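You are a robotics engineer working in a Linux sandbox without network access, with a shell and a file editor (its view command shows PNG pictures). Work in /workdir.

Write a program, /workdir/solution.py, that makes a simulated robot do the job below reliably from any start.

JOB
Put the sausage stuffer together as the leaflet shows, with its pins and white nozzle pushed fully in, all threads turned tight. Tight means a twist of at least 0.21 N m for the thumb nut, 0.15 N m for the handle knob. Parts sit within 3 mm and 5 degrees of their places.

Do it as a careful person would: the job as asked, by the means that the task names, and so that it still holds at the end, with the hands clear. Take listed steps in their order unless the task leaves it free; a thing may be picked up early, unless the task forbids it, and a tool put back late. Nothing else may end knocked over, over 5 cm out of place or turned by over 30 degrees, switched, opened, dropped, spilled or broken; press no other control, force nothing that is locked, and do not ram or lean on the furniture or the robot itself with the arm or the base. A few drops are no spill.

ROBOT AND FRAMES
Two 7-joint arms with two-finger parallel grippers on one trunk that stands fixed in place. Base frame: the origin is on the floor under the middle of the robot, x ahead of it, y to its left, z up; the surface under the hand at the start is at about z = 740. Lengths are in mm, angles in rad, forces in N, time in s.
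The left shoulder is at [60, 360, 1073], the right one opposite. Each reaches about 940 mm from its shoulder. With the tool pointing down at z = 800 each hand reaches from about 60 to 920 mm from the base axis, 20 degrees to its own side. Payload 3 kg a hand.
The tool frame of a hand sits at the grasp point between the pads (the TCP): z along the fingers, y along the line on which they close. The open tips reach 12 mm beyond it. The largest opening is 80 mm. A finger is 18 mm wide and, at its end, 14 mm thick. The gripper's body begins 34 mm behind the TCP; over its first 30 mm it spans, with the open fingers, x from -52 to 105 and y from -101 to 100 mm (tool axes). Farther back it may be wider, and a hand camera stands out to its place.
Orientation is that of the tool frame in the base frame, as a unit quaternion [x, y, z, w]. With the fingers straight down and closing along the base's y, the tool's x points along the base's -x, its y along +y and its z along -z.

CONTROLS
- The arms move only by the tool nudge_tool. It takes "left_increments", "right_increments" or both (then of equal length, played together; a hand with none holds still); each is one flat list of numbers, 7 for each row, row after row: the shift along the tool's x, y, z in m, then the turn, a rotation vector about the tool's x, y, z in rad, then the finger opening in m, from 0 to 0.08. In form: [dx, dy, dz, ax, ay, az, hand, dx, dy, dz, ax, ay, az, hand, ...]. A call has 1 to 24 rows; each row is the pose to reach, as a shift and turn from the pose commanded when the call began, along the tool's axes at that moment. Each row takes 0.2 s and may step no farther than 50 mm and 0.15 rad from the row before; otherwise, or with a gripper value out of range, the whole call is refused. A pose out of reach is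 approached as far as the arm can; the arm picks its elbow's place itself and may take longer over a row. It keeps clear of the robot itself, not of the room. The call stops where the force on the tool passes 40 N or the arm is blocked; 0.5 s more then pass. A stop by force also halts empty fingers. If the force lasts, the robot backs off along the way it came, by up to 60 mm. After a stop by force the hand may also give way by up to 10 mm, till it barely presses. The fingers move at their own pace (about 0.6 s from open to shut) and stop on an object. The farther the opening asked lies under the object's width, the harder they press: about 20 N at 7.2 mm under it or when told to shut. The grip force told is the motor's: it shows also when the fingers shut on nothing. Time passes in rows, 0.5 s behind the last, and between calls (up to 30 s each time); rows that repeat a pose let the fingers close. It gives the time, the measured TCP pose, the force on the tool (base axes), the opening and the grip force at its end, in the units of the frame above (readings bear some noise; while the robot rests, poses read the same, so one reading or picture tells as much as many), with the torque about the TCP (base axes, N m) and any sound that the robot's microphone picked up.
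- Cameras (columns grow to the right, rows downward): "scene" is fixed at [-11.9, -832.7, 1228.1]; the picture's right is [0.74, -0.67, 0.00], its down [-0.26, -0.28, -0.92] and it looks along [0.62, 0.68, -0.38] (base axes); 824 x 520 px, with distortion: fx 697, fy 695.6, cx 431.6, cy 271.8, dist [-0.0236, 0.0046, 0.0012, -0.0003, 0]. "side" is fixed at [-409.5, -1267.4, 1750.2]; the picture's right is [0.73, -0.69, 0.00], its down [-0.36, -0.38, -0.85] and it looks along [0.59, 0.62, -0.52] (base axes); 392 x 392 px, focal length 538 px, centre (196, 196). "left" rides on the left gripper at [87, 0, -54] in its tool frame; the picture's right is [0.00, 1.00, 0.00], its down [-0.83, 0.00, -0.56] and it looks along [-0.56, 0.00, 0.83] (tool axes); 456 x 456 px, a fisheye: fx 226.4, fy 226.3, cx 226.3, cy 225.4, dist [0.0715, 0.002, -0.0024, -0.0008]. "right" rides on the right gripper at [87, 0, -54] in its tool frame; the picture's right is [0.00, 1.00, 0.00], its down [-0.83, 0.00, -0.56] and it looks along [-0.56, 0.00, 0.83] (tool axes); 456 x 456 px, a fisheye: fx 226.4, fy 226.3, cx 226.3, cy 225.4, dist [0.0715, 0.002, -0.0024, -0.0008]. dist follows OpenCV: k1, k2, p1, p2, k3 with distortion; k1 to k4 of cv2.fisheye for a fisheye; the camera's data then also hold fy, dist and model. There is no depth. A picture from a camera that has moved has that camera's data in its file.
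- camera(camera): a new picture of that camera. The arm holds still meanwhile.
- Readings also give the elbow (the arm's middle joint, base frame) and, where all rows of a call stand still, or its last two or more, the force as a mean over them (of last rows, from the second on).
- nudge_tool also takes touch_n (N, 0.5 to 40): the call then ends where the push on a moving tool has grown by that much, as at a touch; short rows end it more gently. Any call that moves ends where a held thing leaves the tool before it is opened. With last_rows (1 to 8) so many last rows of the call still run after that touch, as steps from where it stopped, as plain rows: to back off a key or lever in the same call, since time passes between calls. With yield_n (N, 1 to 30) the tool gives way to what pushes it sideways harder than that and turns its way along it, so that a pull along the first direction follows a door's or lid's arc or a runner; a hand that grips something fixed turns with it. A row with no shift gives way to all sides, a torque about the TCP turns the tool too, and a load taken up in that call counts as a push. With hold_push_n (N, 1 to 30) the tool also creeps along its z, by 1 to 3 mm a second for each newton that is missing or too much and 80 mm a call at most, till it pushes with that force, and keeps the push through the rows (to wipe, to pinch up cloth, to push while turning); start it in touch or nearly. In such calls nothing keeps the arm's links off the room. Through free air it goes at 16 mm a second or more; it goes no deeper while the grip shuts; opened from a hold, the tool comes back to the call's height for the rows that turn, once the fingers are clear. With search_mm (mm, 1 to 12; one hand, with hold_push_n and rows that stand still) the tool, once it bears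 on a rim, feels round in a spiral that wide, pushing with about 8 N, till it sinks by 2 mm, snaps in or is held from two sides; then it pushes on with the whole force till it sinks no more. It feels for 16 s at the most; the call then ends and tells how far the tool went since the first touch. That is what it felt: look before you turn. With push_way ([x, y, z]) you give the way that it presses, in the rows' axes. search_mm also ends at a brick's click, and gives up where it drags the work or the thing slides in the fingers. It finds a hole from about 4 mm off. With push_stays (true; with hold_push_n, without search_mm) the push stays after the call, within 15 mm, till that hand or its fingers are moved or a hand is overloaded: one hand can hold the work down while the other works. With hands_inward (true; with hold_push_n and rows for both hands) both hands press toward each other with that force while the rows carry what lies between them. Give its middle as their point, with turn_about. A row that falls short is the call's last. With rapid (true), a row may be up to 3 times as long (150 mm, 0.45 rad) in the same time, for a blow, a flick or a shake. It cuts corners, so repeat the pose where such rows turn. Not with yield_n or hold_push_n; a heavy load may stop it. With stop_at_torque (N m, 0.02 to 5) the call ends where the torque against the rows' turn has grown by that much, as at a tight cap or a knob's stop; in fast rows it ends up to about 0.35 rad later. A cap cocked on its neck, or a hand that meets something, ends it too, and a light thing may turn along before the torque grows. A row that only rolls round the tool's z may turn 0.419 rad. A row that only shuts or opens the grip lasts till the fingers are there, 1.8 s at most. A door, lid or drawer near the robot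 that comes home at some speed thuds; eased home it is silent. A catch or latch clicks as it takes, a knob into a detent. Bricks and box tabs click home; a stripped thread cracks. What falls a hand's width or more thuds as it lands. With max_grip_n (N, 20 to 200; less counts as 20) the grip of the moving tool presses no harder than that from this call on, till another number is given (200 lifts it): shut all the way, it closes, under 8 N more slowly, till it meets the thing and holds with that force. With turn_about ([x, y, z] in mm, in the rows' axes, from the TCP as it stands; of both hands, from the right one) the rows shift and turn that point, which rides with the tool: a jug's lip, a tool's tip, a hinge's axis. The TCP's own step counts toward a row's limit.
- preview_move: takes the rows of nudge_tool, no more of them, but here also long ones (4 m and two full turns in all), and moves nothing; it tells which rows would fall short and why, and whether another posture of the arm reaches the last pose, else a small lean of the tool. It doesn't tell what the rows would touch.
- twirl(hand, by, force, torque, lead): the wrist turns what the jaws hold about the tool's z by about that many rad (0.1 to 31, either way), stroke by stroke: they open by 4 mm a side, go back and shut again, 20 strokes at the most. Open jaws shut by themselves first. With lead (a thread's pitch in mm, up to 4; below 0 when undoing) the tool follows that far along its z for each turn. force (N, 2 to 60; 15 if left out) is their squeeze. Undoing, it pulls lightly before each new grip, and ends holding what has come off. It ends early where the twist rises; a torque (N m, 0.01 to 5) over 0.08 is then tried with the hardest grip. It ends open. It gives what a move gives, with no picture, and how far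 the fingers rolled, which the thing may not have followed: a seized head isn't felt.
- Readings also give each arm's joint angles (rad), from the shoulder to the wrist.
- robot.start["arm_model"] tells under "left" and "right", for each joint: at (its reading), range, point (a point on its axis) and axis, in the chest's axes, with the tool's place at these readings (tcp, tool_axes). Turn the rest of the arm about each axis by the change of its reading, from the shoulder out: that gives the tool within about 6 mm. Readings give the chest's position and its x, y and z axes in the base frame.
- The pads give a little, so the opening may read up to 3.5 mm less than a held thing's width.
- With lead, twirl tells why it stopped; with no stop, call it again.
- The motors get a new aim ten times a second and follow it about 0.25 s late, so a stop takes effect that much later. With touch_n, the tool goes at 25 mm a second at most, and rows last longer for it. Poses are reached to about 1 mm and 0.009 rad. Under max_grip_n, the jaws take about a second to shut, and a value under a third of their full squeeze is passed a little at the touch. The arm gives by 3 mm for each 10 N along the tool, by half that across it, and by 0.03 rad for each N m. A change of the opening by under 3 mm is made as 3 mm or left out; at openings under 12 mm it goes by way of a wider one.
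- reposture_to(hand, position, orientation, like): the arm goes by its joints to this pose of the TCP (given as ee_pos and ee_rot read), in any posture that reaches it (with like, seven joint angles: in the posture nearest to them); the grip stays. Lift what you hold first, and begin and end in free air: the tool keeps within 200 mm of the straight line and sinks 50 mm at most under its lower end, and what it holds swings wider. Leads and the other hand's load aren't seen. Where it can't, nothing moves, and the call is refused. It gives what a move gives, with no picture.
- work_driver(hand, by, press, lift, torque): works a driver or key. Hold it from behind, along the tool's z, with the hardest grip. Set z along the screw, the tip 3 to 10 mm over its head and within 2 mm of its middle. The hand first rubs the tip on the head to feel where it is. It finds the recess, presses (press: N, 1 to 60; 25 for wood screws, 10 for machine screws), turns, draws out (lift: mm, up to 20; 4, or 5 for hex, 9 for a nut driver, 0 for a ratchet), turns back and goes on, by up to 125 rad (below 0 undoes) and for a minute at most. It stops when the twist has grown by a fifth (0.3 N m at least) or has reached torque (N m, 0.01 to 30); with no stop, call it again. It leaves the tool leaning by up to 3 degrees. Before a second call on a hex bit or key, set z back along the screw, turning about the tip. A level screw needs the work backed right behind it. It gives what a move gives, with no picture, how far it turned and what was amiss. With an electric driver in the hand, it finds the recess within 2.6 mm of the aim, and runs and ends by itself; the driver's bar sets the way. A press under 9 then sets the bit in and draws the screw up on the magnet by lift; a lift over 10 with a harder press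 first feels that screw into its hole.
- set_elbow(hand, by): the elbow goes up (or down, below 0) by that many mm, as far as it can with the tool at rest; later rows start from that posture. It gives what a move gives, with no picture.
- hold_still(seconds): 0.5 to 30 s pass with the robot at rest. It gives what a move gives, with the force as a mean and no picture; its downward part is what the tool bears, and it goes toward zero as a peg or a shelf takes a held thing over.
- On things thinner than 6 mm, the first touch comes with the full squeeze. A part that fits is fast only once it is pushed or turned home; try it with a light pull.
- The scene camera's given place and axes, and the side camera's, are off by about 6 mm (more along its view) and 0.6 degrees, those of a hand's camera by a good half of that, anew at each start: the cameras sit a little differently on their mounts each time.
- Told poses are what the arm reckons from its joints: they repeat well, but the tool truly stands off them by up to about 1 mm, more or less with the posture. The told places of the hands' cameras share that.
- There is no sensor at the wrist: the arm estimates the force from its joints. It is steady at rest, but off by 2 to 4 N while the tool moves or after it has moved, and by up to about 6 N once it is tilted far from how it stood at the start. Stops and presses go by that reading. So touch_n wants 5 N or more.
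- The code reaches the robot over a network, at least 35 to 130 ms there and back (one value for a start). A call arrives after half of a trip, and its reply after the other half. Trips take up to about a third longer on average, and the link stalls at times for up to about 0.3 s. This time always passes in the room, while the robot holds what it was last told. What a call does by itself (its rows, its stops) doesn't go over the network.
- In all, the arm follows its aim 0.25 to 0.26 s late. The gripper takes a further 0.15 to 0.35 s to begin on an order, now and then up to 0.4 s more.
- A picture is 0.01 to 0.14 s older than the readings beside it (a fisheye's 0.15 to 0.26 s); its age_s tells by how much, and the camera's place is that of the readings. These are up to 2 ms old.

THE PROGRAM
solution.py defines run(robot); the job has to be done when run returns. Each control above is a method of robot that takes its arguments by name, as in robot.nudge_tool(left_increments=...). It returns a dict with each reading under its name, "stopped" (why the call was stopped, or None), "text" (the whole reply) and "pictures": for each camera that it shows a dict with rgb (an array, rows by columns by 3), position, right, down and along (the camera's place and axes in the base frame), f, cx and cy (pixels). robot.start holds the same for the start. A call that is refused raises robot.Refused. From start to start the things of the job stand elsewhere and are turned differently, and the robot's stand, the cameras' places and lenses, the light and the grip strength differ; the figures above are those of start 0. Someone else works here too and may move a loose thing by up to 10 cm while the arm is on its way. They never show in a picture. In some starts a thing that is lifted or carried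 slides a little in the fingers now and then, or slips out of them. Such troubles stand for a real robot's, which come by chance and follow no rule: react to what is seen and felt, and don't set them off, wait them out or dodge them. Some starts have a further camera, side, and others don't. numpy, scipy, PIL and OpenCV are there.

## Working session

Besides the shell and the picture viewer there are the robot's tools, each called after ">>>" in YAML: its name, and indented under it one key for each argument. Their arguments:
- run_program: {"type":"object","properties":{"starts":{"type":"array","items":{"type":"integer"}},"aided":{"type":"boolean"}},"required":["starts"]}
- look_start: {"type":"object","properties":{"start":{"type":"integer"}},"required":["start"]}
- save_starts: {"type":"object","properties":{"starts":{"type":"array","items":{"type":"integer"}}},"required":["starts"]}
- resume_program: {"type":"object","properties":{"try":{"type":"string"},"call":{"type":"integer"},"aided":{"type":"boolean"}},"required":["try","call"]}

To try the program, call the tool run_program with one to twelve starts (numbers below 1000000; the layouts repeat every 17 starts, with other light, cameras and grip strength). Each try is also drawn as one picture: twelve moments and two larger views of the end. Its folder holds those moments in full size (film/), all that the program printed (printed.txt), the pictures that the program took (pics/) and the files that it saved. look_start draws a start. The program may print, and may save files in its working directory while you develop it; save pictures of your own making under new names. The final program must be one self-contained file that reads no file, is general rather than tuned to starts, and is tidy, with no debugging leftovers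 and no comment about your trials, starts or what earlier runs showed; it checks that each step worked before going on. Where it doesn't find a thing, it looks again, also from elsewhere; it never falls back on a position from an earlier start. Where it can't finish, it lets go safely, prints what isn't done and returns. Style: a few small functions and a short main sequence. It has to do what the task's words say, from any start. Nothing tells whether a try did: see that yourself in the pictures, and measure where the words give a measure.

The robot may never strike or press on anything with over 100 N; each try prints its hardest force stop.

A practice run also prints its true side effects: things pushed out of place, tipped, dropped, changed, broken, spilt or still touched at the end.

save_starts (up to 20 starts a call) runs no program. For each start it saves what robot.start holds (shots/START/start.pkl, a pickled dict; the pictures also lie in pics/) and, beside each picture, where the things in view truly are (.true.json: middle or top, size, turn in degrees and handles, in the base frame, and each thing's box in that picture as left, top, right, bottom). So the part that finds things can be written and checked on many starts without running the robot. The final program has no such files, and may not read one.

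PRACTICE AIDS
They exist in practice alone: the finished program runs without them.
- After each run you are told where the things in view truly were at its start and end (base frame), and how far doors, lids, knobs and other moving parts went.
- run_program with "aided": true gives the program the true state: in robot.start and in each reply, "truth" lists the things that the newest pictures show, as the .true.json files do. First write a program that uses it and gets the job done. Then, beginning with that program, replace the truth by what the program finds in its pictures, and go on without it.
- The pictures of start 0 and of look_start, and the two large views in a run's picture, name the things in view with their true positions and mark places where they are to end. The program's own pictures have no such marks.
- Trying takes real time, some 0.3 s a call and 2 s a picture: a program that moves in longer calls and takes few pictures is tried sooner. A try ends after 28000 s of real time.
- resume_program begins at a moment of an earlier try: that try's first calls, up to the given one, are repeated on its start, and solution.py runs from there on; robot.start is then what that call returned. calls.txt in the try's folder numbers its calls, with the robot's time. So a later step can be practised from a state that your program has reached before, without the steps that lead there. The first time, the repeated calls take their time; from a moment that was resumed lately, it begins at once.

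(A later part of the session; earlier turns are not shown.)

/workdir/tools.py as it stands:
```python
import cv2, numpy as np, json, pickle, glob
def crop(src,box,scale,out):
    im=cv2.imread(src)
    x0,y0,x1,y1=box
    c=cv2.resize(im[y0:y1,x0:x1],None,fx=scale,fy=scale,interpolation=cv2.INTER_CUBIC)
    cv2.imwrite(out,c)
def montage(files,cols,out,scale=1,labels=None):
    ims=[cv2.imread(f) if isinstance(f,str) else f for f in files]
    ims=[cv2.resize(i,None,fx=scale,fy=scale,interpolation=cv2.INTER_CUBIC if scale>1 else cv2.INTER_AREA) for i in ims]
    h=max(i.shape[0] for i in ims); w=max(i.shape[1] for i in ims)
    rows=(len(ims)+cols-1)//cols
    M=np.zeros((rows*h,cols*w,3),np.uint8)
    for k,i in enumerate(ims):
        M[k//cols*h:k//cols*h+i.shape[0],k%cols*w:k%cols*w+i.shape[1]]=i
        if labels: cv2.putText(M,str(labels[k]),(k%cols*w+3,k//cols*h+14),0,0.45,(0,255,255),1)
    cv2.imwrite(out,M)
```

```bash
cd /workdir; cat src/a_shapes.py
```

```text
"""Puts the sausage stuffer together in the order of its leaflet. Lengths in mm, angles in degrees."""
import collections
import copy
import functools
import itertools

import cv2
import numpy as np
from scipy.spatial.transform import Rotation

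TABLE = 740.0
UP = np.array([0.0, 0.0, 1.0])


class Trouble(Exception):
    """A step did not work."""


# ---------------------------------------------------------------- frames and shapes

def pose(at=(0, 0, 0), yaw=0.0, pitch=0.0, roll=0.0):
    T = np.eye(4)
    T[:3, :3] = Rotation.from_euler("ZYX", [yaw, pitch, roll], degrees=True).as_matrix()
    T[:3, 3] = at
    return T


def twist(v):
    """The pose of a shift and a rotation vector in rad."""
    T = np.eye(4)
    T[:3, :3] = cv2.Rodrigues(np.array(v[3:], float))[0]
    T[:3, 3] = v[:3]
    return T


def untwist(T):
    return np.r_[T[:3, 3], Rotation.from_matrix(T[:3, :3]).as_rotvec()]


def shifted(T, by):
    return twist([*by, 0, 0, 0]) @ T


def apply(T, points):
    return np.asarray(points, float) @ T[:3, :3].T + T[:3, 3]


def unit(v):
    return v / (np.linalg.norm(v, axis=-1, keepdims=True) + 1e-12)


def across(v, axis):
    """The direction of the part of v that is square to a unit axis."""
    return unit(v - (v @ axis) * axis)


def heading(v):
    return np.degrees(np.arctan2(v[1], v[0]))


def wrap(angle):
    return (angle + 180) % 360 - 180


inv, norm = np.linalg.inv, np.linalg.norm


class Box:
    """A block, its edges rounded by the bevel. One without thickness is just an outline; one that is not seen
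    is only an obstacle."""

    def __init__(self, x, y, z, frame=np.eye(4), seen=True, paint=None, bevel=0.0):
        low, high = np.array([x, y, z], float).T
        self.frame, self.half = frame @ pose((low + high) / 2), np.abs(high - low) / 2
        self.seen, self.paint, self.bevel = seen, paint, bevel

    @functools.cache
    def frame_lines(self, step):
        """Points along the twelve edges, with the way along the edge and the way out of it."""
        rows = []
        for axis, s, t in itertools.product(np.flatnonzero(self.half), (-1, 1), (-1, 1)):
            n, along, out = int(2 * self.half[axis] / step + 1.4), np.eye(3)[axis], np.roll([0, s, t], axis)
            rows += [((out + k * along) * (self.half - self.bevel), along, out) for k in (2 * np.arange(n) + 1) / n - 1]
        return np.array(rows).swapaxes(0, 1)

    def edges(self, eye, step):
        points, along, out = self.frame_lines(step)
        grazing = out if eye is None or not self.bevel else unit(np.cross(along, points - eye))
        is_rim = np.abs((np.sign(grazing) * out).sum(1)) == 2
        keep = is_rim | (self.bevel < 2.5)
        return (points + self.bevel * out * np.where(is_rim[:, None], np.abs(grazing), 0.7))[keep], along[keep]

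    def span(self, eye, rays):
        """Where rays from the eye go in and come out."""
        core = self.half - 0.2 - 0.31 * self.bevel
        a, b = (-core - eye) / rays, (core - eye) / rays
        return np.minimum(a, b).max(1), np.maximum(a, b).min(1)

    def excess(self, points):
        return np.abs(points) - self.half


class Round:
    """A cylinder or a cone along z. One without height is just a circle."""

    def __init__(self, radius, z, at=(0, 0), frame=np.eye(4), seen=True, paint=None):
        self.radii = np.broadcast_to(np.array(radius, float), 2)
        self.frame, self.seen, self.paint = frame @ pose((*at, (z[0] + z[1]) / 2)), seen, paint
        self.half = np.array([self.radii.max(), self.radii.max(), (z[1] - z[0]) / 2])

    def edges(self, eye, step):
        h, n = self.half[2], max(int(2 * np.pi * self.half[0] / step + 0.4), 12)
        c, s = np.cos(np.arange(n) * 2 * np.pi / n), np.sin(np.arange(n) * 2 * np.pi / n)
        ends = list(zip(self.radii, (-h, h)))[:2 if h else 1]
        points = [np.stack([r * c, r * s, np.full(n, z)], 1) for r, z in ends]
        tangents = [np.stack([-s, c, 0 * c], 1)] * len(ends)
        eye = np.array([0, 1e4, 0]) if eye is None else eye
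        for side in (-1, 1) if h else ():
            radius = self.radii.mean() + np.diff(self.radii)[0] * eye[2] / (2 * h)
            a = np.arctan2(eye[1], eye[0]) + side * np.arccos(np.clip(radius / (np.hypot(*eye[:2]) + 1e-6), -1, 1))
            low, high = (np.array([r * np.cos(a), r * np.sin(a), z]) for r, z in ends)
            n = int(2 * h / step + 1.4)
            points.append(low + np.outer((np.arange(n) + 0.5) / n, high - low))
            tangents.append(np.tile(unit(high - low), (n, 1)))
        return np.vstack(points), np.vstack(tangents)

    def span(self, eye, rays):
        h, r, flat = self.half[2] - 0.2, self.radii.min() - 0.2, (rays[:, :2] ** 2).sum(1)
        a, b, middle = (-h - eye[2]) / rays[:, 2], (h - eye[2]) / rays[:, 2], -rays[:, :2] @ eye[:2] / flat
        square = middle ** 2 - (eye[:2] @ eye[:2] - r * r) / flat
        root = np.sign(square) * np.sqrt(np.abs(square))
        return np.maximum(np.minimum(a, b), middle - root), np.minimum(np.maximum(a, b), middle + root)

    def excess(self, points):
        radius = np.interp(points[:, 2], [-self.half[2], self.half[2]], self.radii)
        return np.stack([np.hypot(points[:, 0], points[:, 1]) - radius, np.abs(points[:, 2]) - self.half[2]], 1)


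class Model:
    """Shapes that are joined rigidly."""

    def __init__(self, *shapes):
        self.shapes, self.paints = shapes, [s.paint for s in shapes if s.paint]
        self.solids = [(inv(s.frame), s) for s in shapes if s.half.min() > 0]
        self.cloud = np.vstack([apply(s.frame, s.edges(None, 7)[0]) for _, s in self.solids])
        self.middle, self.half = (self.cloud.min(0) + self.cloud.max(0)) / 2, np.ptp(self.cloud, axis=0) / 2
        self.radius = norm(self.cloud - self.middle, axis=1).max()

    def outline(self, eye, step):
        edges = [(s.frame, *s.edges((eye - s.frame[:3, 3]) @ s.frame[:3, :3], step)) for s in self.shapes if s.seen]
        return np.vstack([apply(T, p) for T, p, _ in edges]), np.vstack([t @ T[:3, :3].T for T, _, t in edges])

    def hides(self, eye, points):
        hidden = np.zeros(len(points), bool)
        for T, shape in self.solids:
            near, far = shape.span(apply(T, eye), (points - eye) @ T[:3, :3].T + 1e-9)
            hidden |= (near < far) & (near < 1) & (far > 0)
        return hidden

    def distance(self, points):
        excesses = [shape.excess(apply(T, points)) for T, shape in self.solids]
        return np.min([norm(np.maximum(e, 0), axis=1) + np.minimum(e.max(1), 0) for e in excesses], 0)

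    @functools.cache
    def painting(self, paint):
        """Points inside a paint, and points round it that are clear of the model."""
        painted = Model(*(s for s in self.shapes if s.paint == paint))
        points = painted.middle + (painted.half + 14) * np.random.default_rng(0).uniform(-1, 1, (30000, 3))
        depth = painted.distance(points)
        return points[depth < -0.5][:50], points[(depth < 14) & (self.distance(points) > 4)][:2000]

    def probes(self, T):
        """The main paint with those points at pose T, less the ones that lie over or under the model."""
        inside, around = self.painting(self.paints[0])
        return self.paints[0], apply(T, inside), apply(T, around[~self.hides(1e5 * T[2, :3], around - 300 * T[2, :3])][:100])

    def gap(self, other, T, most):
        """How near another model, at pose T in this one's frame, comes; up to most."""
        if norm(apply(T, other.middle) - self.middle) < self.radius + other.radius + most:
            for model, points in ((self, apply(T, other.cloud)), (other, apply(inv(T), self.cloud))):
                points = points[(np.abs(points - model.middle) < model.half + most).all(1)]
                most = min(most, model.distance(points).min()) if len(points) else most
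        return most


LYING = pose(roll=90)
LEANING = pose((0, -96, 0), roll=-28)


def base_shapes():
    yield from (Box((-125, 125), (-78, 70), (0, 16), paint="red", bevel=3), Round(48.9, (16, 24.2)), Round(45.85, (24.2, 24.2)),
                Round(3.2, (16, 45), (67.4, 50)))
    for side in (-1, 1):
        x = 88 * side
        yield from (Box((x - 16.8, x + 16.8), (-12.8, 12.8), (16, 56)), Box((x - 10.55, x + 10.55), (-7.55, 7.55), (56, 56)),
                    Box((15.4 * side, 21.2 * side), (-67, -55), (16, 44)))
        yield from (Round(3.5, (y, y), (x, 40.5), LYING) for y in (-12.8, 12.8))


def nozzle_model(tip, paint):
    return Model(*(Round(r, z, paint=paint) for r, z in ((9.8, (0, 25)), (15.3, (25, 31)), ((11.2, tip), (31, 115)))))


MODELS = {
    "base": Model(*base_shapes()),
    "holder": Model(Box((-80, 80), (-62.5, 12.5), (0, 6), seen=False), Box((-80, 80), (12.5, 62.5), (0, 30), paint="wood"),
                    *(Box((x, x + 8), (-53, -12), (6, 26), seen=False) for x in (-50, 27))),
    "leaflet": Model(Box((-210, 210), (0, 2), (3, 300), LEANING), Box((-210, 210), (0, 2), (3, 150), LEANING, False, "paper"),
                     Box((-130, 130), (-60, 97), (0, 3), seen=False), Box((-130, 130), (0, 45), (0, 170), seen=False)),
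    "yellow nozzle": nozzle_model(5.3, "yellow"),
    "white nozzle": nozzle_model(8.5, "white"),
    "column": Model(Box((-10, 10), (-7, 7), (0, 150), paint="steel"), Round(3.7, (150, 176))),
    "pin": Model(Box((-9, 9), (-8, 8), (4, 30), paint="blue", bevel=2), Round(2.9, (-29.2, 4), paint="steel")),
    "barrel": Model(Round(43, (0, 115)), Round(38, (100, 115), seen=False, paint="black"), Round(40.1, (115, 115)),
                    Round(14.5, (41, 72), (0, 24.5), LYING, paint="steel"), Round(10.8, (72, 72), (0, 24.5), LYING)),
    "plunger": Model(Round(38.8, (0, 20), paint="white"), Round(7, (20, 190)), Round(3.8, (190, 219))),
    "cover": Model(Round(39, (0, 8), seen=False), Round(46, (8, 12), paint="green"), Round(15, (12, 28)), Round(7.7, (28, 28))),
    "bar": Model(Box((-106, 106), (-16, 16), (0, 12), paint="red"), Round(8.1, (12, 12)),
                 *(Round(4.8, (12, 12), (x, 0)) for x in (-88, 88))),
    "handle": Model(Box((-50, 50), (-13, 13), (0, 16), paint="brown", bevel=0.8), Round(5, (16, 16))),
    "nut": Model(Round(9, (0, 8), seen=False), Round(15.7, (8, 21.5), paint="black")),
    "knob": Model(Round(9, (0, 8), seen=False), Round(13.8, (8, 23.3), paint="orange")),
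}
# After what turn about its own axis a thing is the same again; those that are not named are round.
PERIODS = {"base": 360, "holder": 360, "leaflet": 360, "barrel": 360, "column": 180, "pin": 180, "bar": 180, "handle": 180}
LOOKALIKES = {"barrel": [pose(yaw=yaw) for yaw in range(0, 360, 5)], "pin": [pose(), pose((0, 0, 34), pitch=180)]}
HOLDER_LOAD = [("column", pose((-50, 37.5, 6))), ("column", pose((5, 37.5, 6))), ("yellow nozzle", pose((58, 37.5, 30))),
               ("white nozzle", pose((-59, -32.5, 29.5), 90) @ LYING)]
# The ways in which a part can lie, the usual one first: how far its axis is tipped, and its turn about that axis.
RESTS = {
    "yellow nozzle": [(0, 0), (96.8, 0)], "white nozzle": [(94.6, 0), (0, 0)], "column": [(0, 0), (90, 0), (90, 90)],
    "pin": [(90, 0), (180, 0)], "barrel": [(0, 0), (180, 0), (90, 65), (90, -65)], "plunger": [(0, 0), (100, 0)],
    "cover": [(0, 0), (180, 0), (153, 0)], "bar": [(0, 0), (90, 0)], "handle": [(0, 0), (90, 0)],
    "nut": [(0, 0), (90, 0), (180, 0)], "knob": [(0, 0), (90, 0), (180, 0)],
}


def rests(kind):
    """These ways as poses on the table, with the thing's middle over the origin."""
    model, turns = MODELS[kind], [pose(roll=tip) @ pose(yaw=spin) for tip, spin in RESTS.get(kind, [(0, 0)])]
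    return [shifted(T, [0, -apply(T, model.middle * UP)[1], TABLE - apply(T, model.cloud)[:, 2].min()]) for T in turns]


def turnings(kind, rest, step):
    """A rest in all its different turns on the table."""
    period = PERIODS.get(kind, 1) if abs(rest[2, 2]) > 0.99 else 360
    return [pose(yaw=yaw) @ rest for yaw in range(0, period, step)]


def gripper_shapes(opening):
    yield from (Box((-22, 22), (-101, 101), (-62, -34)), Box((-31, 31), (-103, 103), (-104, -62)))
    for side in (-1, 1):
        y = side * opening / 2
        yield from (Box((-9, 9), (y, y + 14 * side), (-8, 12)), Box((-11, 11), (y + 4 * side, y + 27 * side), (-34, -8)))


@functools.cache
def hand_model(opening):
    """The gripper with its back block, the wrist, the camera and the camera's stalk."""
    return Model(*gripper_shapes(opening), Box((-52, -22), (-17, 17), (-83, -45)), Round(50, (-260, -104)),
                 Box((-35, 35), (-95, 95), (-145, -104)), Box((-13, 13), (-13, 13), (-26, -2), pose((87, 0, -54), pitch=-34)),
                 Box((0, 66), (-6, 6), (-6, 6), pose((26, 0, -96), pitch=-25)))


class Thing:
    """A part or an obstacle. Its place is given in the frame of what it sits on, or of the room."""

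    def __init__(self, kind, place, on=None):
        self.kind, self.model, self.place, self.on = kind, MODELS.get(kind), place, on

    @property
    def pose(self):
        return self.place if self.on is None else self.on.pose @ self.place

    def put(self, T, on=None):
        self.place, self.on = T if on is None else inv(on.pose) @ T, on

    def rides(self, other):
        return self is other or self.on is other or (isinstance(self.on, Thing) and self.on.rides(other))
```

```bash
cd /workdir; cat src/b_arm.py src/d_bench.py src/e_grips.py
```

```text
# ---------------------------------------------------------------- arms

DOWN = pose(pitch=180)


def tool_pose(at, yaw=0.0, tilt=0.0):
    """The fingers point down and by the tilt towards the yaw; the camera rides behind them."""
    return pose(at, yaw, -tilt) @ DOWN


def upright(T):
    """The same pose without its tilt."""
    lean = unit(np.cross(-UP, T[:3, 2])) * np.arccos(np.clip(-T[2, 2], -1, 1))
    return tool_pose(T[:3, 3], heading(-(twist([0, 0, 0, *-lean]) @ T)[:3, 0]))


class Arm:
    def __init__(self, robot, side):
        self.robot, self.side, self.sign = robot, side, 1 if side == "left" else -1
        self.shoulder = np.add(robot.start["chest position"], robot.start["arm_model"][side]["point"][0])
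        self.mount = np.zeros(6)
        self.read(robot.start)
        self.opening = 80.0

    def read(self, reply):
        self.reply = reply
        self.pose = twist([*reply[self.side + "_ee_pos"], *Rotation.from_quat(reply[self.side + "_ee_rot"]).as_rotvec()])
        self.force = np.array(reply[self.side + "_force"])
        self.width = reply[self.side + "_gripper_width"]
        return reply

    def nudge(self, poses, openings=None, **options):
        """One call through these poses. Returns why it stopped, if it did."""
        rows = []
        for T, opening in zip(poses, openings or [self.opening] * len(poses)):
            step = untwist(inv(self.pose) @ T)
            rows += [*step[:3] / 1000, *step[3:], opening / 1000]
            self.opening = opening
        return self.read(self.robot.nudge_tool(**{self.side + "_increments": [float(v) for v in rows]}, **options))["stopped"]

    def joints(self, T):
        """About where the wrist and the elbow are at this pose, and how far the hand is rolled from mid-range."""
        flange = T[:3, 3] - 207 * T[:3, 2]
        out = across(flange - self.shoulder, T[:3, 2])
        wrist = flange - 88 * out
        line = wrist - self.shoulder
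        along = (327 ** 2 - 393 ** 2 + line @ line) / (2 * norm(line))
        above = across(-T[:3, 2], unit(line)) * np.sqrt(max(327 ** 2 - along ** 2, 0))
        roll = wrap(heading([-out @ T[:3, 0], -out @ T[:3, 1]]) + 45 * self.sign)
        return wrist, self.shoulder + along * unit(line) + above, roll

    def forearm(self, T):
        wrist, elbow, _ = self.joints(T)
        return wrist + np.outer(np.linspace(0, 1, 9), elbow - wrist)

    def strain(self, T):
        """0 at ease; from 1 on the pose is out of reach."""
        wrist, _, roll = self.joints(T)
        stretch = norm(wrist - self.shoulder)
        return max((stretch - 600) / 108, (400 - stretch) / 110, (abs(roll) - 110) / 40, 0)

    def effort(self, T):
        strain = self.strain(T)
        return 6 * strain ** 2 + (self.joints(T)[2] / 300) ** 2 if strain < 1 else np.inf

    def within_reach(self, T):
        """The pose, drawn towards the shoulder if it is too far off."""
        while norm(self.joints(T)[0] - self.shoulder) > 705 and norm(T[:2, 3] - self.shoulder[:2]) > 300:
            T = shifted(T, 10 * unit((self.shoulder - T[:3, 3]) * [1, 1, 0]))
        return T

    def line(self, start, end, step=40.0):
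        """Poses from start to end, the hand rolling the way that its joint allows."""
        ends = []
        for T in (start, end):
            lean, yaw = untwist(T @ inv(upright(T)))[3:], heading(-upright(T)[:3, 0])
            middle = heading(T[:3, 3] - self.shoulder) - 45 * self.sign + self.joints(T)[2]
            ends.append(np.r_[T[:3, 3], lean, np.radians(middle + wrap(yaw - middle))])
        change = ends[1] - ends[0]
        n = int(np.ceil(max(norm(change[:3]) / step, norm(change[3:]) / 0.125) - 1e-6))
        return [twist(v[:6]) @ twist([0, 0, 0, 0, 0, v[6]]) @ DOWN for v in ends[0] + np.outer(np.arange(1, n + 1) / max(n, 1), change)]

    def follow(self, *waypoints, step=40.0, **options):
        poses = [T for a, b in zip((self.pose, *waypoints), waypoints) for T in self.line(a, b, step)]
        while poses:
            if norm(untwist(inv(self.pose) @ poses[0])[3:]) > 0.148 or norm(poses[0][:3, 3] - self.pose[:3, 3]) > 49:
                poses[:1] = self.line(self.pose, poses[0], step)
            stopped = self.nudge(poses[:20], **options)
            if stopped:
                return stopped
            poses = poses[20:]

    def settle(self, T, within=0.3):
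        """Takes out what is left of the error after a move through free air."""
        for _ in range(3):
            error = untwist(inv(self.pose) @ T)
            if norm(error[:3]) < within and norm(error[3:]) < within / 80:
                break
            self.follow(T)

    def wound_up(self):
        """Whether the upper arm has drifted round, so that the elbow no longer keeps on top."""
        return abs(self.reply[self.side + "_joint angles"][2]) > 0.7

    def unwind(self):
        self.read(self.robot.reposture_to(hand=self.side, position=self.pose[:3, 3].tolist(), like=[0, 0, 0, 2.1, 0, 1, 0],
                                          orientation=Rotation.from_matrix(self.pose[:3, :3]).as_quat().tolist()))

    def jaws(self, opening):
        self.nudge([self.pose] * 3, [opening] * 3)


# ---------------------------------------------------------------- getting about

class Bench:
    """The arms, and what is known of the things on the table."""

    def __init__(self, robot):
        self.robot, self.things, self.edge = robot, [], 0.0
        self.arms = [Arm(robot, side) for side in ("right", "left")]

    def all(self, kind):
        return [t for t in self.things if t.kind == kind]

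    @property
    def base(self):
        return self.things[0]

    def with_things(self, things):
        bench = copy.copy(self)
        bench.things = things
        return bench

    def seated(self, seat):
        return next((t for t in self.all(seat.kind) if t.on is self.base and norm(t.place[:3, 3] - seat.place[:3, 3]) < 15), None)

    def loose(self):
        return [t for t in self.things if t.kind in GRIPS and not t.rides(self.base)]

    def load(self, arm):
        return [t for t in self.things if t.rides(arm)]

    def room(self, arm, T, opening, ignore=(), most=30.0):
        """How far the arm at pose T, with its load, stays from the table and the things on it."""
        load = self.load(arm)
        bodies = [(hand_model(round(arm.width if load else opening)), T)] + [(t.model, T @ inv(arm.pose) @ t.pose) for t in load if t not in ignore]
        forearm, base = arm.forearm(T), self.base
        most = min(most, forearm[:, 2].min() - 90 - TABLE, *(3 * (apply(P, model.cloud)[:, 2].min() - TABLE) for model, P in bodies))
        for thing in self.things:
            if most > 0 and thing not in load and thing not in ignore:
                back, doubt = inv(thing.pose), 0 if thing.rides(base) or thing.kind == "holder" else 5
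                if norm(apply(back, forearm) - thing.model.middle, axis=1).min() < thing.model.radius + 110:
                    most = min(most, thing.model.distance(apply(back, forearm)).min() - 75)
                for model, P in bodies:
                    most = thing.model.gap(model, back @ P, most + doubt) - doubt
        return most

    def route(self, arm, goal):
        """Waypoints to the goal: straight if that is free, else over the things."""
        ends = (arm.pose, goal)
        rooms = [self.room(arm, T, arm.opening) - 2 for T in ends]
        for height in (0, *range(int(min(T[2, 3] for T in ends)) + 40, 1300, 40)):
            way = [shifted(T, UP * max(height - T[2, 3], 0)) for T in ends]
            span = way[1][:3, 3] - way[0][:3, 3]
            if norm(span) > 250:
                way[1:1] = upright(shifted(way[0], 0.2 * span)), upright(shifted(way[1], -0.2 * span))
            way = [*(arm.within_reach(T) for T in way), goal]
            poses = [T for a, b in zip((arm.pose, *way), way) for T in arm.line(a, b, 25)]
            if all(arm.strain(T) < 1.05 and self.room(arm, T, arm.opening) >= min(
                    22, *(room + 0.15 * norm(T[:2, 3] - end[:2, 3]) for room, end in zip(rooms, ends))) for T in poses):
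                return way
        raise Trouble("no free way for the %s arm" % arm.side)

    def travel(self, arm, goal):
        stopped = arm.follow(*self.route(arm, goal), step=25 if self.load(arm) else 40)
        if stopped:
            raise Trouble("the %s arm was stopped: %s" % (arm.side, stopped))

    def park(self, arm):
        goal = tool_pose((590, 440 * arm.sign, 1100))
        if norm(arm.pose[:3, 3] - goal[:3, 3]) > 20:
            self.travel(arm, goal)
        if arm.wound_up():
            arm.unwind()

    def look(self, arm):
        arm.read(self.robot.hold_still(seconds=0.6))
        return View(arm, self.robot.camera(camera=arm.side)["pictures"][arm.side])


# ---------------------------------------------------------------- how parts are held and where they go

class Grip:
    """The tool's pose in the part's frame, the part's width there, and how little this grip is liked."""

    def __init__(self, tool, width, cost=0.0):
        self.tool, self.width, self.cost, self.opening = tool, width, cost, min(max(width + 24, 30), 80)


def grips(at, yaws, tilts, width, frame=np.eye(4)):
    """Grips at a point of a part that stands, or that lies as in frame; the first tilt is the best."""
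    return [Grip(inv(frame) @ tool_pose(at, yaw, tilt), width, abs(tilt - tilts[0]) / 8) for yaw in yaws for tilt in tilts]


def turning_grip(kind, rest, along, width, above=0.0, yaw=-90):
    """A flat grip on a part that lies in an unusual rest. Tipping the hand the other way turns the part by a quarter."""
    T = rests(kind)[rest]
    at = apply(T, UP * along) + UP * above
    return [Grip(inv(T) @ tool_pose((*at[:2], max(at[2], TABLE + 16)), yaw, -50), width, 6)]


GRIPS = {
    "yellow nozzle": grips((0, 0, 86), [0], (0, -20, 20), 14.5) + grips((0, 0, 75), [0], (40, -40), 16) + turning_grip("yellow nozzle", 1, 75, 16),
    "column": grips((0, 0, 145), [0], (0, 15, -15), 14) + grips((0, 0, 145), [90], (0, 15, -15), 20)
    + turning_grip("column", 1, 143, 20) + turning_grip("column", 2, 143, 14),
    "pin": grips((0, -26, 8.5), [90], (24, 29), 18, LYING),
    "barrel": [g for a in (0, 15, 30) for side in (-1, 1)
               for g in grips(apply(pose(yaw=a * side), (0, -41.5, 101)), [a * side + 90 - 90 * side], (0, 15, -15), 3)],
    "white nozzle": grips((0, -60, 2.5), [90], (0, 10), 20.5, LYING) + grips((0, -46, 3.5), [90], (22,), 21.5, LYING),
    "plunger": grips((0, 0, 188), [0], (0, -20), 14),
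    "cover": grips((0, 0, 28), [0], (-50, -46, -54), 30),
    "bar": grips((13, 0, 14.5), [0], (-35, -30), 32) + grips((38, 0, 13.5), [0], (0,), 32),
    "nut": grips((0, 0, 18), [0], (0,), 30),
    "handle": grips((0, 0, 14), [0], (0,), 26),
    "knob": grips((0, 0, 18), [0], (0,), 26.5),
}
# Grips that serve only to move a part on the table or to turn it over.
SPARE_GRIPS = {
    "pin": grips((0, -17, 6), [90, -90], (0,), 18, LYING) + grips((0, -17, 8.5), [90, -90], (-25,), 18, LYING) + turning_grip("pin", 1, 14, 18),
    "white nozzle": grips((0, -50, 2.5), [-90], (0,), 21, LYING),
    "cover": grips((0, 0, 26), [0], (0, -25), 30),
    "bar": grips((0, 0, 14), [0], (0,), 32),
    "nut": grips((0, 0, 18), [0], (-25,), 30) + turning_grip("nut", 1, 17, 30) + turning_grip("nut", 2, 5, 30),
    "knob": grips((0, 0, 18), [0], (-25,), 26.5) + turning_grip("knob", 1, 17, 26.5) + turning_grip("knob", 2, 7, 26.5),
    "handle": grips((0, 0, 16), [0], (-25,), 26),
}

# A part goes in against its own z over the stroke. Some are let go short of home, to be pushed on by the fingertips or screwed.
Seat = collections.namedtuple("Seat", "kind place stroke short tips torque", defaults=(0, (), 0))
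SEATS = [
    Seat("yellow nozzle", pose((67.4, 50, 16)), 29),
    *(Seat("column", pose((x, 0, 16)), 40) for x in (-88, 88)),
    *(Seat("pin", pose((x, -10.2, 40.5)) @ LYING, 32, 6, [tool_pose((x, -53, 44.5), 90, tilt) for tilt in (33, 26)]) for x in (-88, 88)),
    Seat("barrel", pose((0, 0, 16)), 20),
    Seat("white nozzle", pose((0, -47, 40.5)) @ LYING, 25, 0,
         [tool_pose((0, -174, 41), 90, 30), *(tool_pose((0, -174, 39), yaw) for yaw in (90, -90, 0, 180))]),
    Seat("plunger", pose((0, 0, 20)), 111),
    Seat("cover", pose((0, 0, 123)), 117),
    Seat("bar", pose((0, 0, 166)), 74),
    *(Seat("nut", pose((x, 0, 178)), 14, 7, torque=0.21) for x in (-88, 88)),
    Seat("handle", pose((0, 0, 210)), 30),
    Seat("knob", pose((0, 0, 226)), 14, 7, torque=0.15),
]
PITCH = 1.25
```

```bash
cd /workdir; cat src/f_plan.py; cat sim.py dev.py layouts.py t2.py
```

```text
# ---------------------------------------------------------------- planning

Hold = collections.namedtuple("Hold", "cost arm grip place tool")
Move = collections.namedtuple("Move", "cost part pick put seat")
Drag = collections.namedtuple("Drag", "cost thing arm tool shift")
Strokes = collections.namedtuple("Strokes", "cost arm tool sweep steady")


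def cheapest(options):
    return min((o for o in options if o and o[0] < np.inf), key=lambda o: o[0], default=None)


def discomfort(bench, arm, poses, opening, ignore=(), limit=np.inf):
    """The cost of going through these poses; infinite where the arm would not reach or would touch something."""
    cost = max(map(arm.effort, poses))
    for T in poses:
        room = bench.room(arm, T, opening, ignore, 20) if cost < limit else 0
        cost += (40 / room - 2) / len(poses) if room >= 3 else np.inf
    return cost


def lifting(T):
    return [shifted(T, UP * height) for height in (0, 25, 50)]


def holds(bench, part, place, pairs, motion=lifting, leans=(0,)):
    """For each pair of an arm and a grip that can, the easiest way to go through a motion with the part at a place."""
    spins = [place @ pose(yaw=yaw) for yaw in range(0, 360, PERIODS.get(part.kind, 15))]
    for arm, grip in pairs:
        best = Hold(np.inf, arm, grip, None, None)
        options = [(P, P @ grip.tool @ pose(pitch=lean), lean) for P in spins for lean in leans if (P @ grip.tool)[2, 2] < -0.4]
        for P, T, lean in sorted(options, key=lambda option: option[2] + arm.effort(option[1])):
            cost = lean + discomfort(bench, arm, motion(T), grip.opening, [part], best.cost - lean)
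            best = Hold(cost, arm, grip, P, T) if cost < best.cost else best
        if best.cost < np.inf:
            yield best


def pairs_of(found):
    return {(hold.arm, hold.grip): hold for hold in found}


def pick_holds(bench, part, place=None):
    pairs = itertools.product(bench.arms, GRIPS[part.kind] + SPARE_GRIPS.get(part.kind, []))
    return holds(bench, part, part.pose if place is None else place, pairs)


def seat_holds(bench, seat):
    place = bench.base.pose @ seat.place

    def motion(T):
        poses = [shifted(T, place[:3, 2] * left) for left in np.linspace(seat.short, seat.stroke + 12, 3)]
        return poses + [poses[0] @ pose(yaw=yaw) for yaw in (30, 60) if seat.torque]

    return holds(bench, Thing(seat.kind, place), place, itertools.product(bench.arms, GRIPS[seat.kind]), motion)


def tip_hold(bench, seat):
    """The arm and the pose for pushing a part home with the fingertips."""
    way, tips = (bench.base.pose @ seat.place)[:3, 2], [bench.base.pose @ T for T in seat.tips]
    return cheapest(Hold(rank + discomfort(bench, arm, [T, shifted(T, 25 * way)], 0, [bench.seated(seat)]), arm, None, None, T)
                    for arm in bench.arms for rank, T in enumerate(tips))


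def strokes(bench, seat):
    """How a nut is turned, or the knob while the other hand steadies the handle."""
    base, grip, right, left = bench.base.pose, GRIPS[seat.kind][0], *bench.arms

    def option(arm, yaw, sweep, steady=None):
        T = base @ seat.place @ pose(UP * 3, yaw) @ grip.tool
        poses = [T @ pose(yaw=yaw) for yaw in np.linspace(0, sweep, 7)]
        cost = 90 / sweep + discomfort(bench, arm, poses, 40, [bench.seated(seat)])
        if steady:
            cost += discomfort(bench, steady[0], [steady[1], steady[1] @ pose(-45 * UP)], 44, bench.all("handle"))
            cost += np.inf if norm(arm.forearm(T)[:, None] - steady[0].forearm(steady[1]), axis=2).min() < 190 else 0
        return Strokes(cost, arm, T, sweep, steady)

    if seat.kind == "nut":
        return cheapest(option(arm, yaw, sweep) for arm in bench.arms for yaw in np.arange(0, 360, 22.5) for sweep in (135, 90))
    return cheapest(option(arm, end + yaw, sweep, (other, base @ pose(yaw=end) @ tool_pose((43, 0, 219), 180, 67)))
                    for arm, other in ((right, left), (left, right)) for end in (0, 180)
                    for yaw, sweep in ((45, 90), (45, 45), (22.5, 45), (0, 45)))


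def is_open(bench, seat):
    """Whether the hands can do all that this seat needs."""
    return any(seat_holds(bench, seat)) and (not seat.tips or tip_hold(bench, seat)) and (not seat.torque or strokes(bench, seat))


def stages(bench, base_pose):
    """Each seat that is still empty, with the bench as it will be at its turn, less the loose parts."""
    base, placed = Thing("base", base_pose), []
    for seat in SEATS:
        if not bench.seated(seat):
            yield seat, bench.with_things([base, *placed, *bench.all("holder"), *bench.all("leaflet")])
        placed.append(Thing(seat.kind, seat.place, base))


def last_stage(bench, part):
    return [stage for stage in stages(bench, bench.base.pose) if stage[0].kind == part.kind][-1]


def direct(bench, part, seat):
    puts = pairs_of(seat_holds(bench, seat))
    return cheapest(Move(pick.cost + pick.grip.cost + puts[key].cost, part, pick, puts[key], seat)
                    for key, pick in pairs_of(holds(bench, part, part.pose, puts)).items())


def free_spots(bench, part, away):
    """Places on the table that are clear of other things, and well away from some points; the best first."""
    reach = min(part.model.radius, 55)
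    spots = np.array(list(itertools.product(np.arange(bench.edge + reach + 25, 800, 25), range(-600, 450, 25), [TABLE + 10])))
    gaps = [t.model.distance(apply(inv(t.pose), spots)) - (30 if t.model.half[2] > 40 else 0) for t in bench.things if t is not part]
    gaps = np.min(gaps + [norm(spots[:, :2] - point[:2], axis=1) - 190 for point in away], 0) - reach
    merit = np.where(gaps > 10, np.minimum(gaps, 70) - 0.08 * norm(spots[:, :2] - [560, 0], axis=1), -np.inf)
    while merit.max() > -np.inf:
        spot = spots[merit.argmax()]
        merit[norm(spots - spot, axis=1) < 70] = -np.inf
        yield spot * [1, 1, 0]


def gap_round(bench, thing, place, most):
    """How near the thing would come to others at this place."""
    return min(t.model.gap(thing.model, inv(t.pose) @ place, most) for t in bench.things if not t.rides(thing) and t is not thing.on)


def lies_free(bench, part, place):
    return apply(place, part.model.cloud)[:, 0].min() > bench.edge and gap_round(bench, part, place, 18) >= 18


def transfer(bench, part, away=(), picks=None):
    """A move of the part to a place on the table from which it can go to its seat, or that is a step towards that."""
    seat, later = last_stage(bench, part)
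    goals, ways = pairs_of(seat_holds(later, seat)), rests(part.kind)
    picks = pairs_of(picks or sorted(pick_holds(bench, part), key=lambda hold: hold.cost + hold.grip.cost)[:12])
    now = int(np.argmin([abs(T[2, 2] - part.pose[2, 2]) for T in ways]))
    both = later.with_things(later.things + bench.loose())

    def move_to(place, rank):
        puts = pairs_of(holds(bench, part, place, picks, leans=(0,) if rank == now else (0, 13)))
        move = cheapest(Move(put.cost + put.grip.cost + picks[key].cost, part, picks[key], put, None) for key, put in puts.items())
        onward = (hold.cost + hold.grip.cost + goals[hold.arm, hold.grip].cost for hold in holds(both, part, place, goals))
        return move and move._replace(cost=move.cost + min(onward, default=100 * (1 + rank) + norm(place[:2, 3] - [560, 0]) / 10))

    moves = []
    for spot in itertools.islice(free_spots(bench, part, away), 14 * bool(picks)):
        places = [(shifted(T, spot), rank) for rank, rest in enumerate(ways[:now + 1]) for T in turnings(part.kind, rest, 30)]
        moves.append(cheapest(move_to(place, rank) for place, rank in places if lies_free(bench, part, place)))
        if sum(move.cost < 40 for move in moves if move) >= 3:
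            break
    return cheapest(moves)


def drag(bench, thing, contact, shift, tilts=(0,), ignore=()):
    """The easiest way for closed fingers to come down at the contact and to move on by the shift."""
    def option(arm, T):
        cost = discomfort(bench, arm, lifting(T), 0, ignore)
        return Drag(cost + discomfort(bench, arm, [shifted(T, k * shift) for k in (0.5, 1)], 0, [thing], 50 - cost), thing, arm, T, shift)

    return cheapest(option(arm, tool_pose(contact + UP * abs(tilt) / 10, heading(shift) + yaw, tilt))
                    for arm in bench.arms for yaw in range(0, 360, 30) for tilt in tilts)


def drag_free(bench, part):
    """A drag of a low part that no hand can grip to where one can."""
    later = last_stage(bench, part)[1]
    middle, cloud = apply(part.pose, part.model.middle), apply(part.pose, part.model.cloud)
    for length in (35, 55, 80, 110) if part.on is None and cloud[:, 2].max() < TABLE + 45 else ():
        drags = []
        for way in (pose(yaw=yaw)[:3, 0] for yaw in range(0, 360, 20)):
            places = [shifted(part.pose, k * length * way) for k in (0.3, 0.6, 0.8, 1)]
            if min(gap_round(bench, part, P, 6) for P in places) >= 6 and all(any(pick_holds(later, part, P)) for P in places[2:]):
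                behind = next(k for k in range(200) if part.model.distance(apply(inv(part.pose), [middle - k * way]))[0] > 25)
                drags.append(drag(bench, part, [*(middle - behind * way)[:2], TABLE + 15], (length + 12) * way, (0, 15, 28, -20)))
        if cheapest(drags):
            return cheapest(drags)


def in_the_way(bench, point, possible):
    """The loose part near a point that keeps something from being possible."""
    near = sorted(bench.loose(), key=lambda t: t.model.distance(apply(inv(t.pose), [point + UP * 60]))[0])[:6]
    for count in range(len(near)):
        for blocker in near[count:]:
            if possible(bench.with_things([t for t in bench.things if t is not blocker and t not in near[:count]])):
                return blocker


def put_aside(bench, part, away, depth=3):
    """A move that takes the part away from these points, or that makes it possible to pick it."""
    if part and depth:
        return transfer(bench, part, away) or put_aside(
            bench, in_the_way(bench, part.pose[:3, 3], lambda fewer: part in fewer.things and any(pick_holds(fewer, part))),
            [*away, part.pose[:3, 3]], depth - 1) or drag_free(bench, part)


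def base_move(bench):
    """If some seat is out of reach: a move that clears the base's way, or the drag by its ring to a better place."""
    base = bench.base
    fixed = bench.with_things([t for t in bench.things if t not in bench.loose()])
    for shift in sorted(map(np.array, itertools.product(range(-270, 91, 30), range(-210, 211, 30), [0])), key=norm):
        path = [shifted(base.pose, k * shift) for k in np.linspace(0.25, 1, 4)]
        if shift.any() and (path[-1][0, 3] < bench.edge + 75 or min(gap_round(fixed, base, P, 12) for P in path) < 12):
            continue
        if all(is_open(later, seat) for seat, later in stages(bench, path[-1])):
            if not shift.any():
                return None
            contact = base.pose[:3, 3] + 24 * unit(shift) + UP * 29.5
            blocker = next((t for t in bench.loose() if min(t.model.gap(base.model, inv(t.pose) @ P, 20) for P in path) < 20), None)
            blocker = blocker or not drag(bench, base, contact, shift, ignore=[base]) and in_the_way(
                bench, contact, lambda fewer: drag(fewer, base, contact, shift, ignore=[base]))
            move = put_aside(bench, blocker, [P[:3, 3] for P in path]) or not blocker and drag(bench, base, contact, shift + 7 * unit(shift), ignore=[base])
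            if move:
                return move


def early_move(bench):
    """A move that rescues a part which the growing stuffer would hem in."""
    for part in bench.loose():
        if not any(pick_holds(last_stage(bench, part)[1], part)):
            move = put_aside(bench, part, [bench.base.pose[:3, 3]])
            if move:
                return move


def seat_move(bench, seat):
    """The move that fills the seat, or one that prepares for that."""
    parts, middle = [t for t in bench.loose() if t.kind == seat.kind], bench.base.pose[:3, 3]
    if not is_open(bench, seat):
        place = (bench.base.pose @ seat.place)[:3, 3]
        return put_aside(bench, in_the_way(bench, place, lambda fewer: is_open(fewer, seat)), [middle, place])
    return (cheapest(direct(bench, part, seat) for part in parts) or cheapest(transfer(bench, part) for part in parts)
            or cheapest(put_aside(bench, part, [middle]) for part in parts))


def next_move(bench, seat):
    move = base_move(bench) or early_move(bench) or seat_move(bench, seat)
    if not move:
        raise Trouble("no way to bring the %s to its place" % seat.kind)
    return move
exec(open('/workdir/dev.py').read())
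import time,sys
class FR: pass
def bench_for(k):
    r=FR(); r.start=pickle.load(open(f'/workdir/shots/{k%17}/start.pkl','rb'))
    f=sorted(glob.glob(f'/workdir/runs/*_start{k%17+17}/truth.pkl'))[0]
    b=Bench(r); b.things=things_from(pickle.load(open(f,'rb'))['truth'])
    b.things.sort(key=lambda t:t.kind!='base'); b.edge=min(apply(t.pose,t.model.cloud)[:,0].min() for t in b.things); return b

if __name__=='__main__':
  for k in map(int,sys.argv[1:]):
    b=bench_for(k); t0=time.time()
    s=f'{k} base {b.base.pose[:2,3].round()} {heading(b.base.pose[:,0]):.0f}: '
    try:
      for seat in SEATS:
        for n in range(12):
            m=next_move(b,seat)
            if isinstance(m,Drag):
                s+='DRAG %s %s '%(m.thing.kind,m.shift[:2].round()); m.thing.put(shifted(m.thing.pose,m.shift-unit(m.shift)*(7 if m.thing is b.base else 12))); continue
            s+='%s%s:%s%.0f '%('' if m.seat else '>',m.part.kind[:4],m.pick.arm.side[0],m.cost)
            m.part.put(m.put.place,b.base if m.seat else None)
            if m.seat: break
        else: raise Trouble('loop')
        if seat.torque: q=strokes(b,seat); s+='(%s%d) '%(q.arm.side[0],q.sweep)
    except Trouble as e: s+='TROUBLE %s %s'%(seat.kind,e)
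    print(s,'%.0fs'%(time.time()-t0),flush=True)
import glob,os
for _f in sorted(glob.glob('/workdir/src/[a-h]_*.py')): exec(compile(open(_f).read(),_f,'exec'))
import pickle
from tools import montage
class FakeArm:
    def __init__(s,side): s.side=side; s.mount=np.zeros(6)
def load_views(f):
    D=pickle.load(open(f,'rb')); A={k:FakeArm(k) for k in('left','right')}; V=[]
    for d in D:
        a=A[d['side']]; a.pose=np.eye(4); a.pose[:3,:3]=d['R']; a.pose[:3,3]=d['p']; a.width=d.get('open',80); V.append(View(a,d['pic']))
    return D,A,V
def overlay(v,show,things=None,size=500,gain=1.3,full=False,pad=10):
    things=show if things is None else things
    px=[v.project(apply(t.pose,visible_outline(v,t,things)[0])) for t in show]
    px=np.vstack(px+[np.zeros((0,2))])
    if full or len(px)==0: lo,hi=np.zeros(2),np.full(2,456.)
    else: lo=px.min(0)-pad; hi=px.max(0)+pad
    s=size/(hi-lo).max()
    M=np.array([[s,0,-lo[0]*s],[0,s,-lo[1]*s]])
    im=cv2.warpAffine(v.rgb,M,tuple(((hi-lo)*s).astype(int)),flags=cv2.INTER_CUBIC)
    im=(255*np.clip(im/255,0,1)**(1/gain)).astype(np.uint8)[...,::-1].copy()
    for q in (px-lo)*s: cv2.circle(im,(int(q[0]*4),int(q[1]*4)),3,(255,255,0),-1,cv2.LINE_AA,2)
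    return im[::-1,::-1].copy()
exec(open('/workdir/layouts.py').read())
np.set_printoptions(precision=2,suppress=True,linewidth=200)
def load_run(k,run='037'):
    D=pickle.load(open(f'/workdir/runs/{run}_start{k}/views.pkl','rb')); A={s:FakeArm(s) for s in('left','right')}; V=[]
    for d in D:
        a=A[d['side']]; a.pose=d['tool']; a.width=d['opening']; V.append(View(a,d['pic'])); V[-1].tag=d['tag']
    return A,V,things_from(truth_list(k))
def xyz(T): return np.r_[T[:3,3],np.degrees(untwist(T)[3:])]
def load_cal(k):
    A,V,T=load_run(k); m,TT=pickle.load(open(f'/workdir/v/m{k}.pkl','rb'))
    for s in A: A[s].mount=m[s]
    return A,V,[Thing(*t) for t in TT]
import json,glob
NAMES={'stuffer base':'base','column':'column','lock pin':'pin','stuffer barrel':'barrel','wide nozzle':'white nozzle','narrow nozzle':'yellow nozzle','plunger':'plunger','barrel cover':'cover','cross bar':'bar','plunger handle':'handle','thumb nut':'nut','handle knob':'knob','parts holder':'holder'}
def truth_list(k):
    out=[]
    for f in sorted(glob.glob(f'/workdir/shots/{k%17}/pics/*.true.json')):
        for t in json.load(open(f))['things']:
            if not any(o['name']==t['name'] and o['centre']==t['centre'] for o in out): out.append(t)
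    return out
def things_from(truth):
    T=[]
    for t in truth:
        kind=NAMES.get(t['name'],'leaflet' if 'leaf' in t['name'] or 'instr' in t['name'] else None)
        if kind is None: print('unknown',t); continue
        P=pose((*t['centre'][:2],t['foot_top_z'][0]),t['yaw'])
        if kind=='base': P=P@pose((0,4,0))
        if kind=='barrel': P=P@pose((0,14.5,0))
        if kind=='pin': P=P@pose((0,0,8))@LYING
        if kind in('column','white nozzle','yellow nozzle'): continue
        T.append(Thing(kind,P))
        if kind=='holder':
            h=T[-1]
            T+=[Thing(k,p,h) for k,p in HOLDER_LOAD]
    return T
exec(open('dev.py').read())
import time,sys
for k in map(int,sys.argv[1:]):
    A,V,T=load_run(k); W=[v for v in V if v.tag=='survey']; things=[]
    T=things_from(pickle.load(open(f'runs/037_start{k}/truth.pkl','rb'))['truth'])
    s=f'{k}: '; t0=time.time(); R=[]
    for a in A.values():
        w=[v for v in W if v.arm is a]; find_pads(w); fit(w,{},[],(4,2.5,1.5),[a])
    for kind in('base','leaflet','holder','cover','plunger','barrel','bar','pin','pin','knob','handle','nut','nut'):
        t=Thing(kind,pose()); things+=[t]+[Thing(k,p,t) for k,p in HOLDER_LOAD if kind=='holder']; R.append((t,find(t,W,things,rests(kind)[:1])))
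        if kind=='base': fit(W,{t:FLAT},things,(4,2.5,1.5,1.2),list(A.values()))
    fit(W,{t:FLAT for t,_ in R if t.kind!='leaflet'},things,(2,1.5,1.2),list(A.values()))
    for g,r in R:
        r=agreement(W,g,things)[0],colouring(W,g,things)[0]; kind=g.kind; u=min((t for t in T if t.kind==kind),key=lambda t:norm(t.pose[:2,3]-g.pose[:2,3])); a=wrap(heading(g.pose[:,0])-heading(u.pose[:,0]))
        a=a if PERIODS.get(kind)==360 or kind=='pin' else wrap(2*a)/2 if kind in PERIODS else 0
        if kind in('barrel',) or min(r)<.5 or norm(u.pose[:2,3]-g.pose[:2,3])>2.5 or abs(a)>4: s+='%s %.2f %.2f %.1f/%.0f|'%(kind[:4],*r,norm(u.pose[:2,3]-g.pose[:2,3]),a)
    m=pickle.load(open(f'v/m{k}.pkl','rb'))[0]
    print(s,round(time.time()-t0),*[np.degrees(a.mount[3:]) for a in A.values()],flush=True)
```

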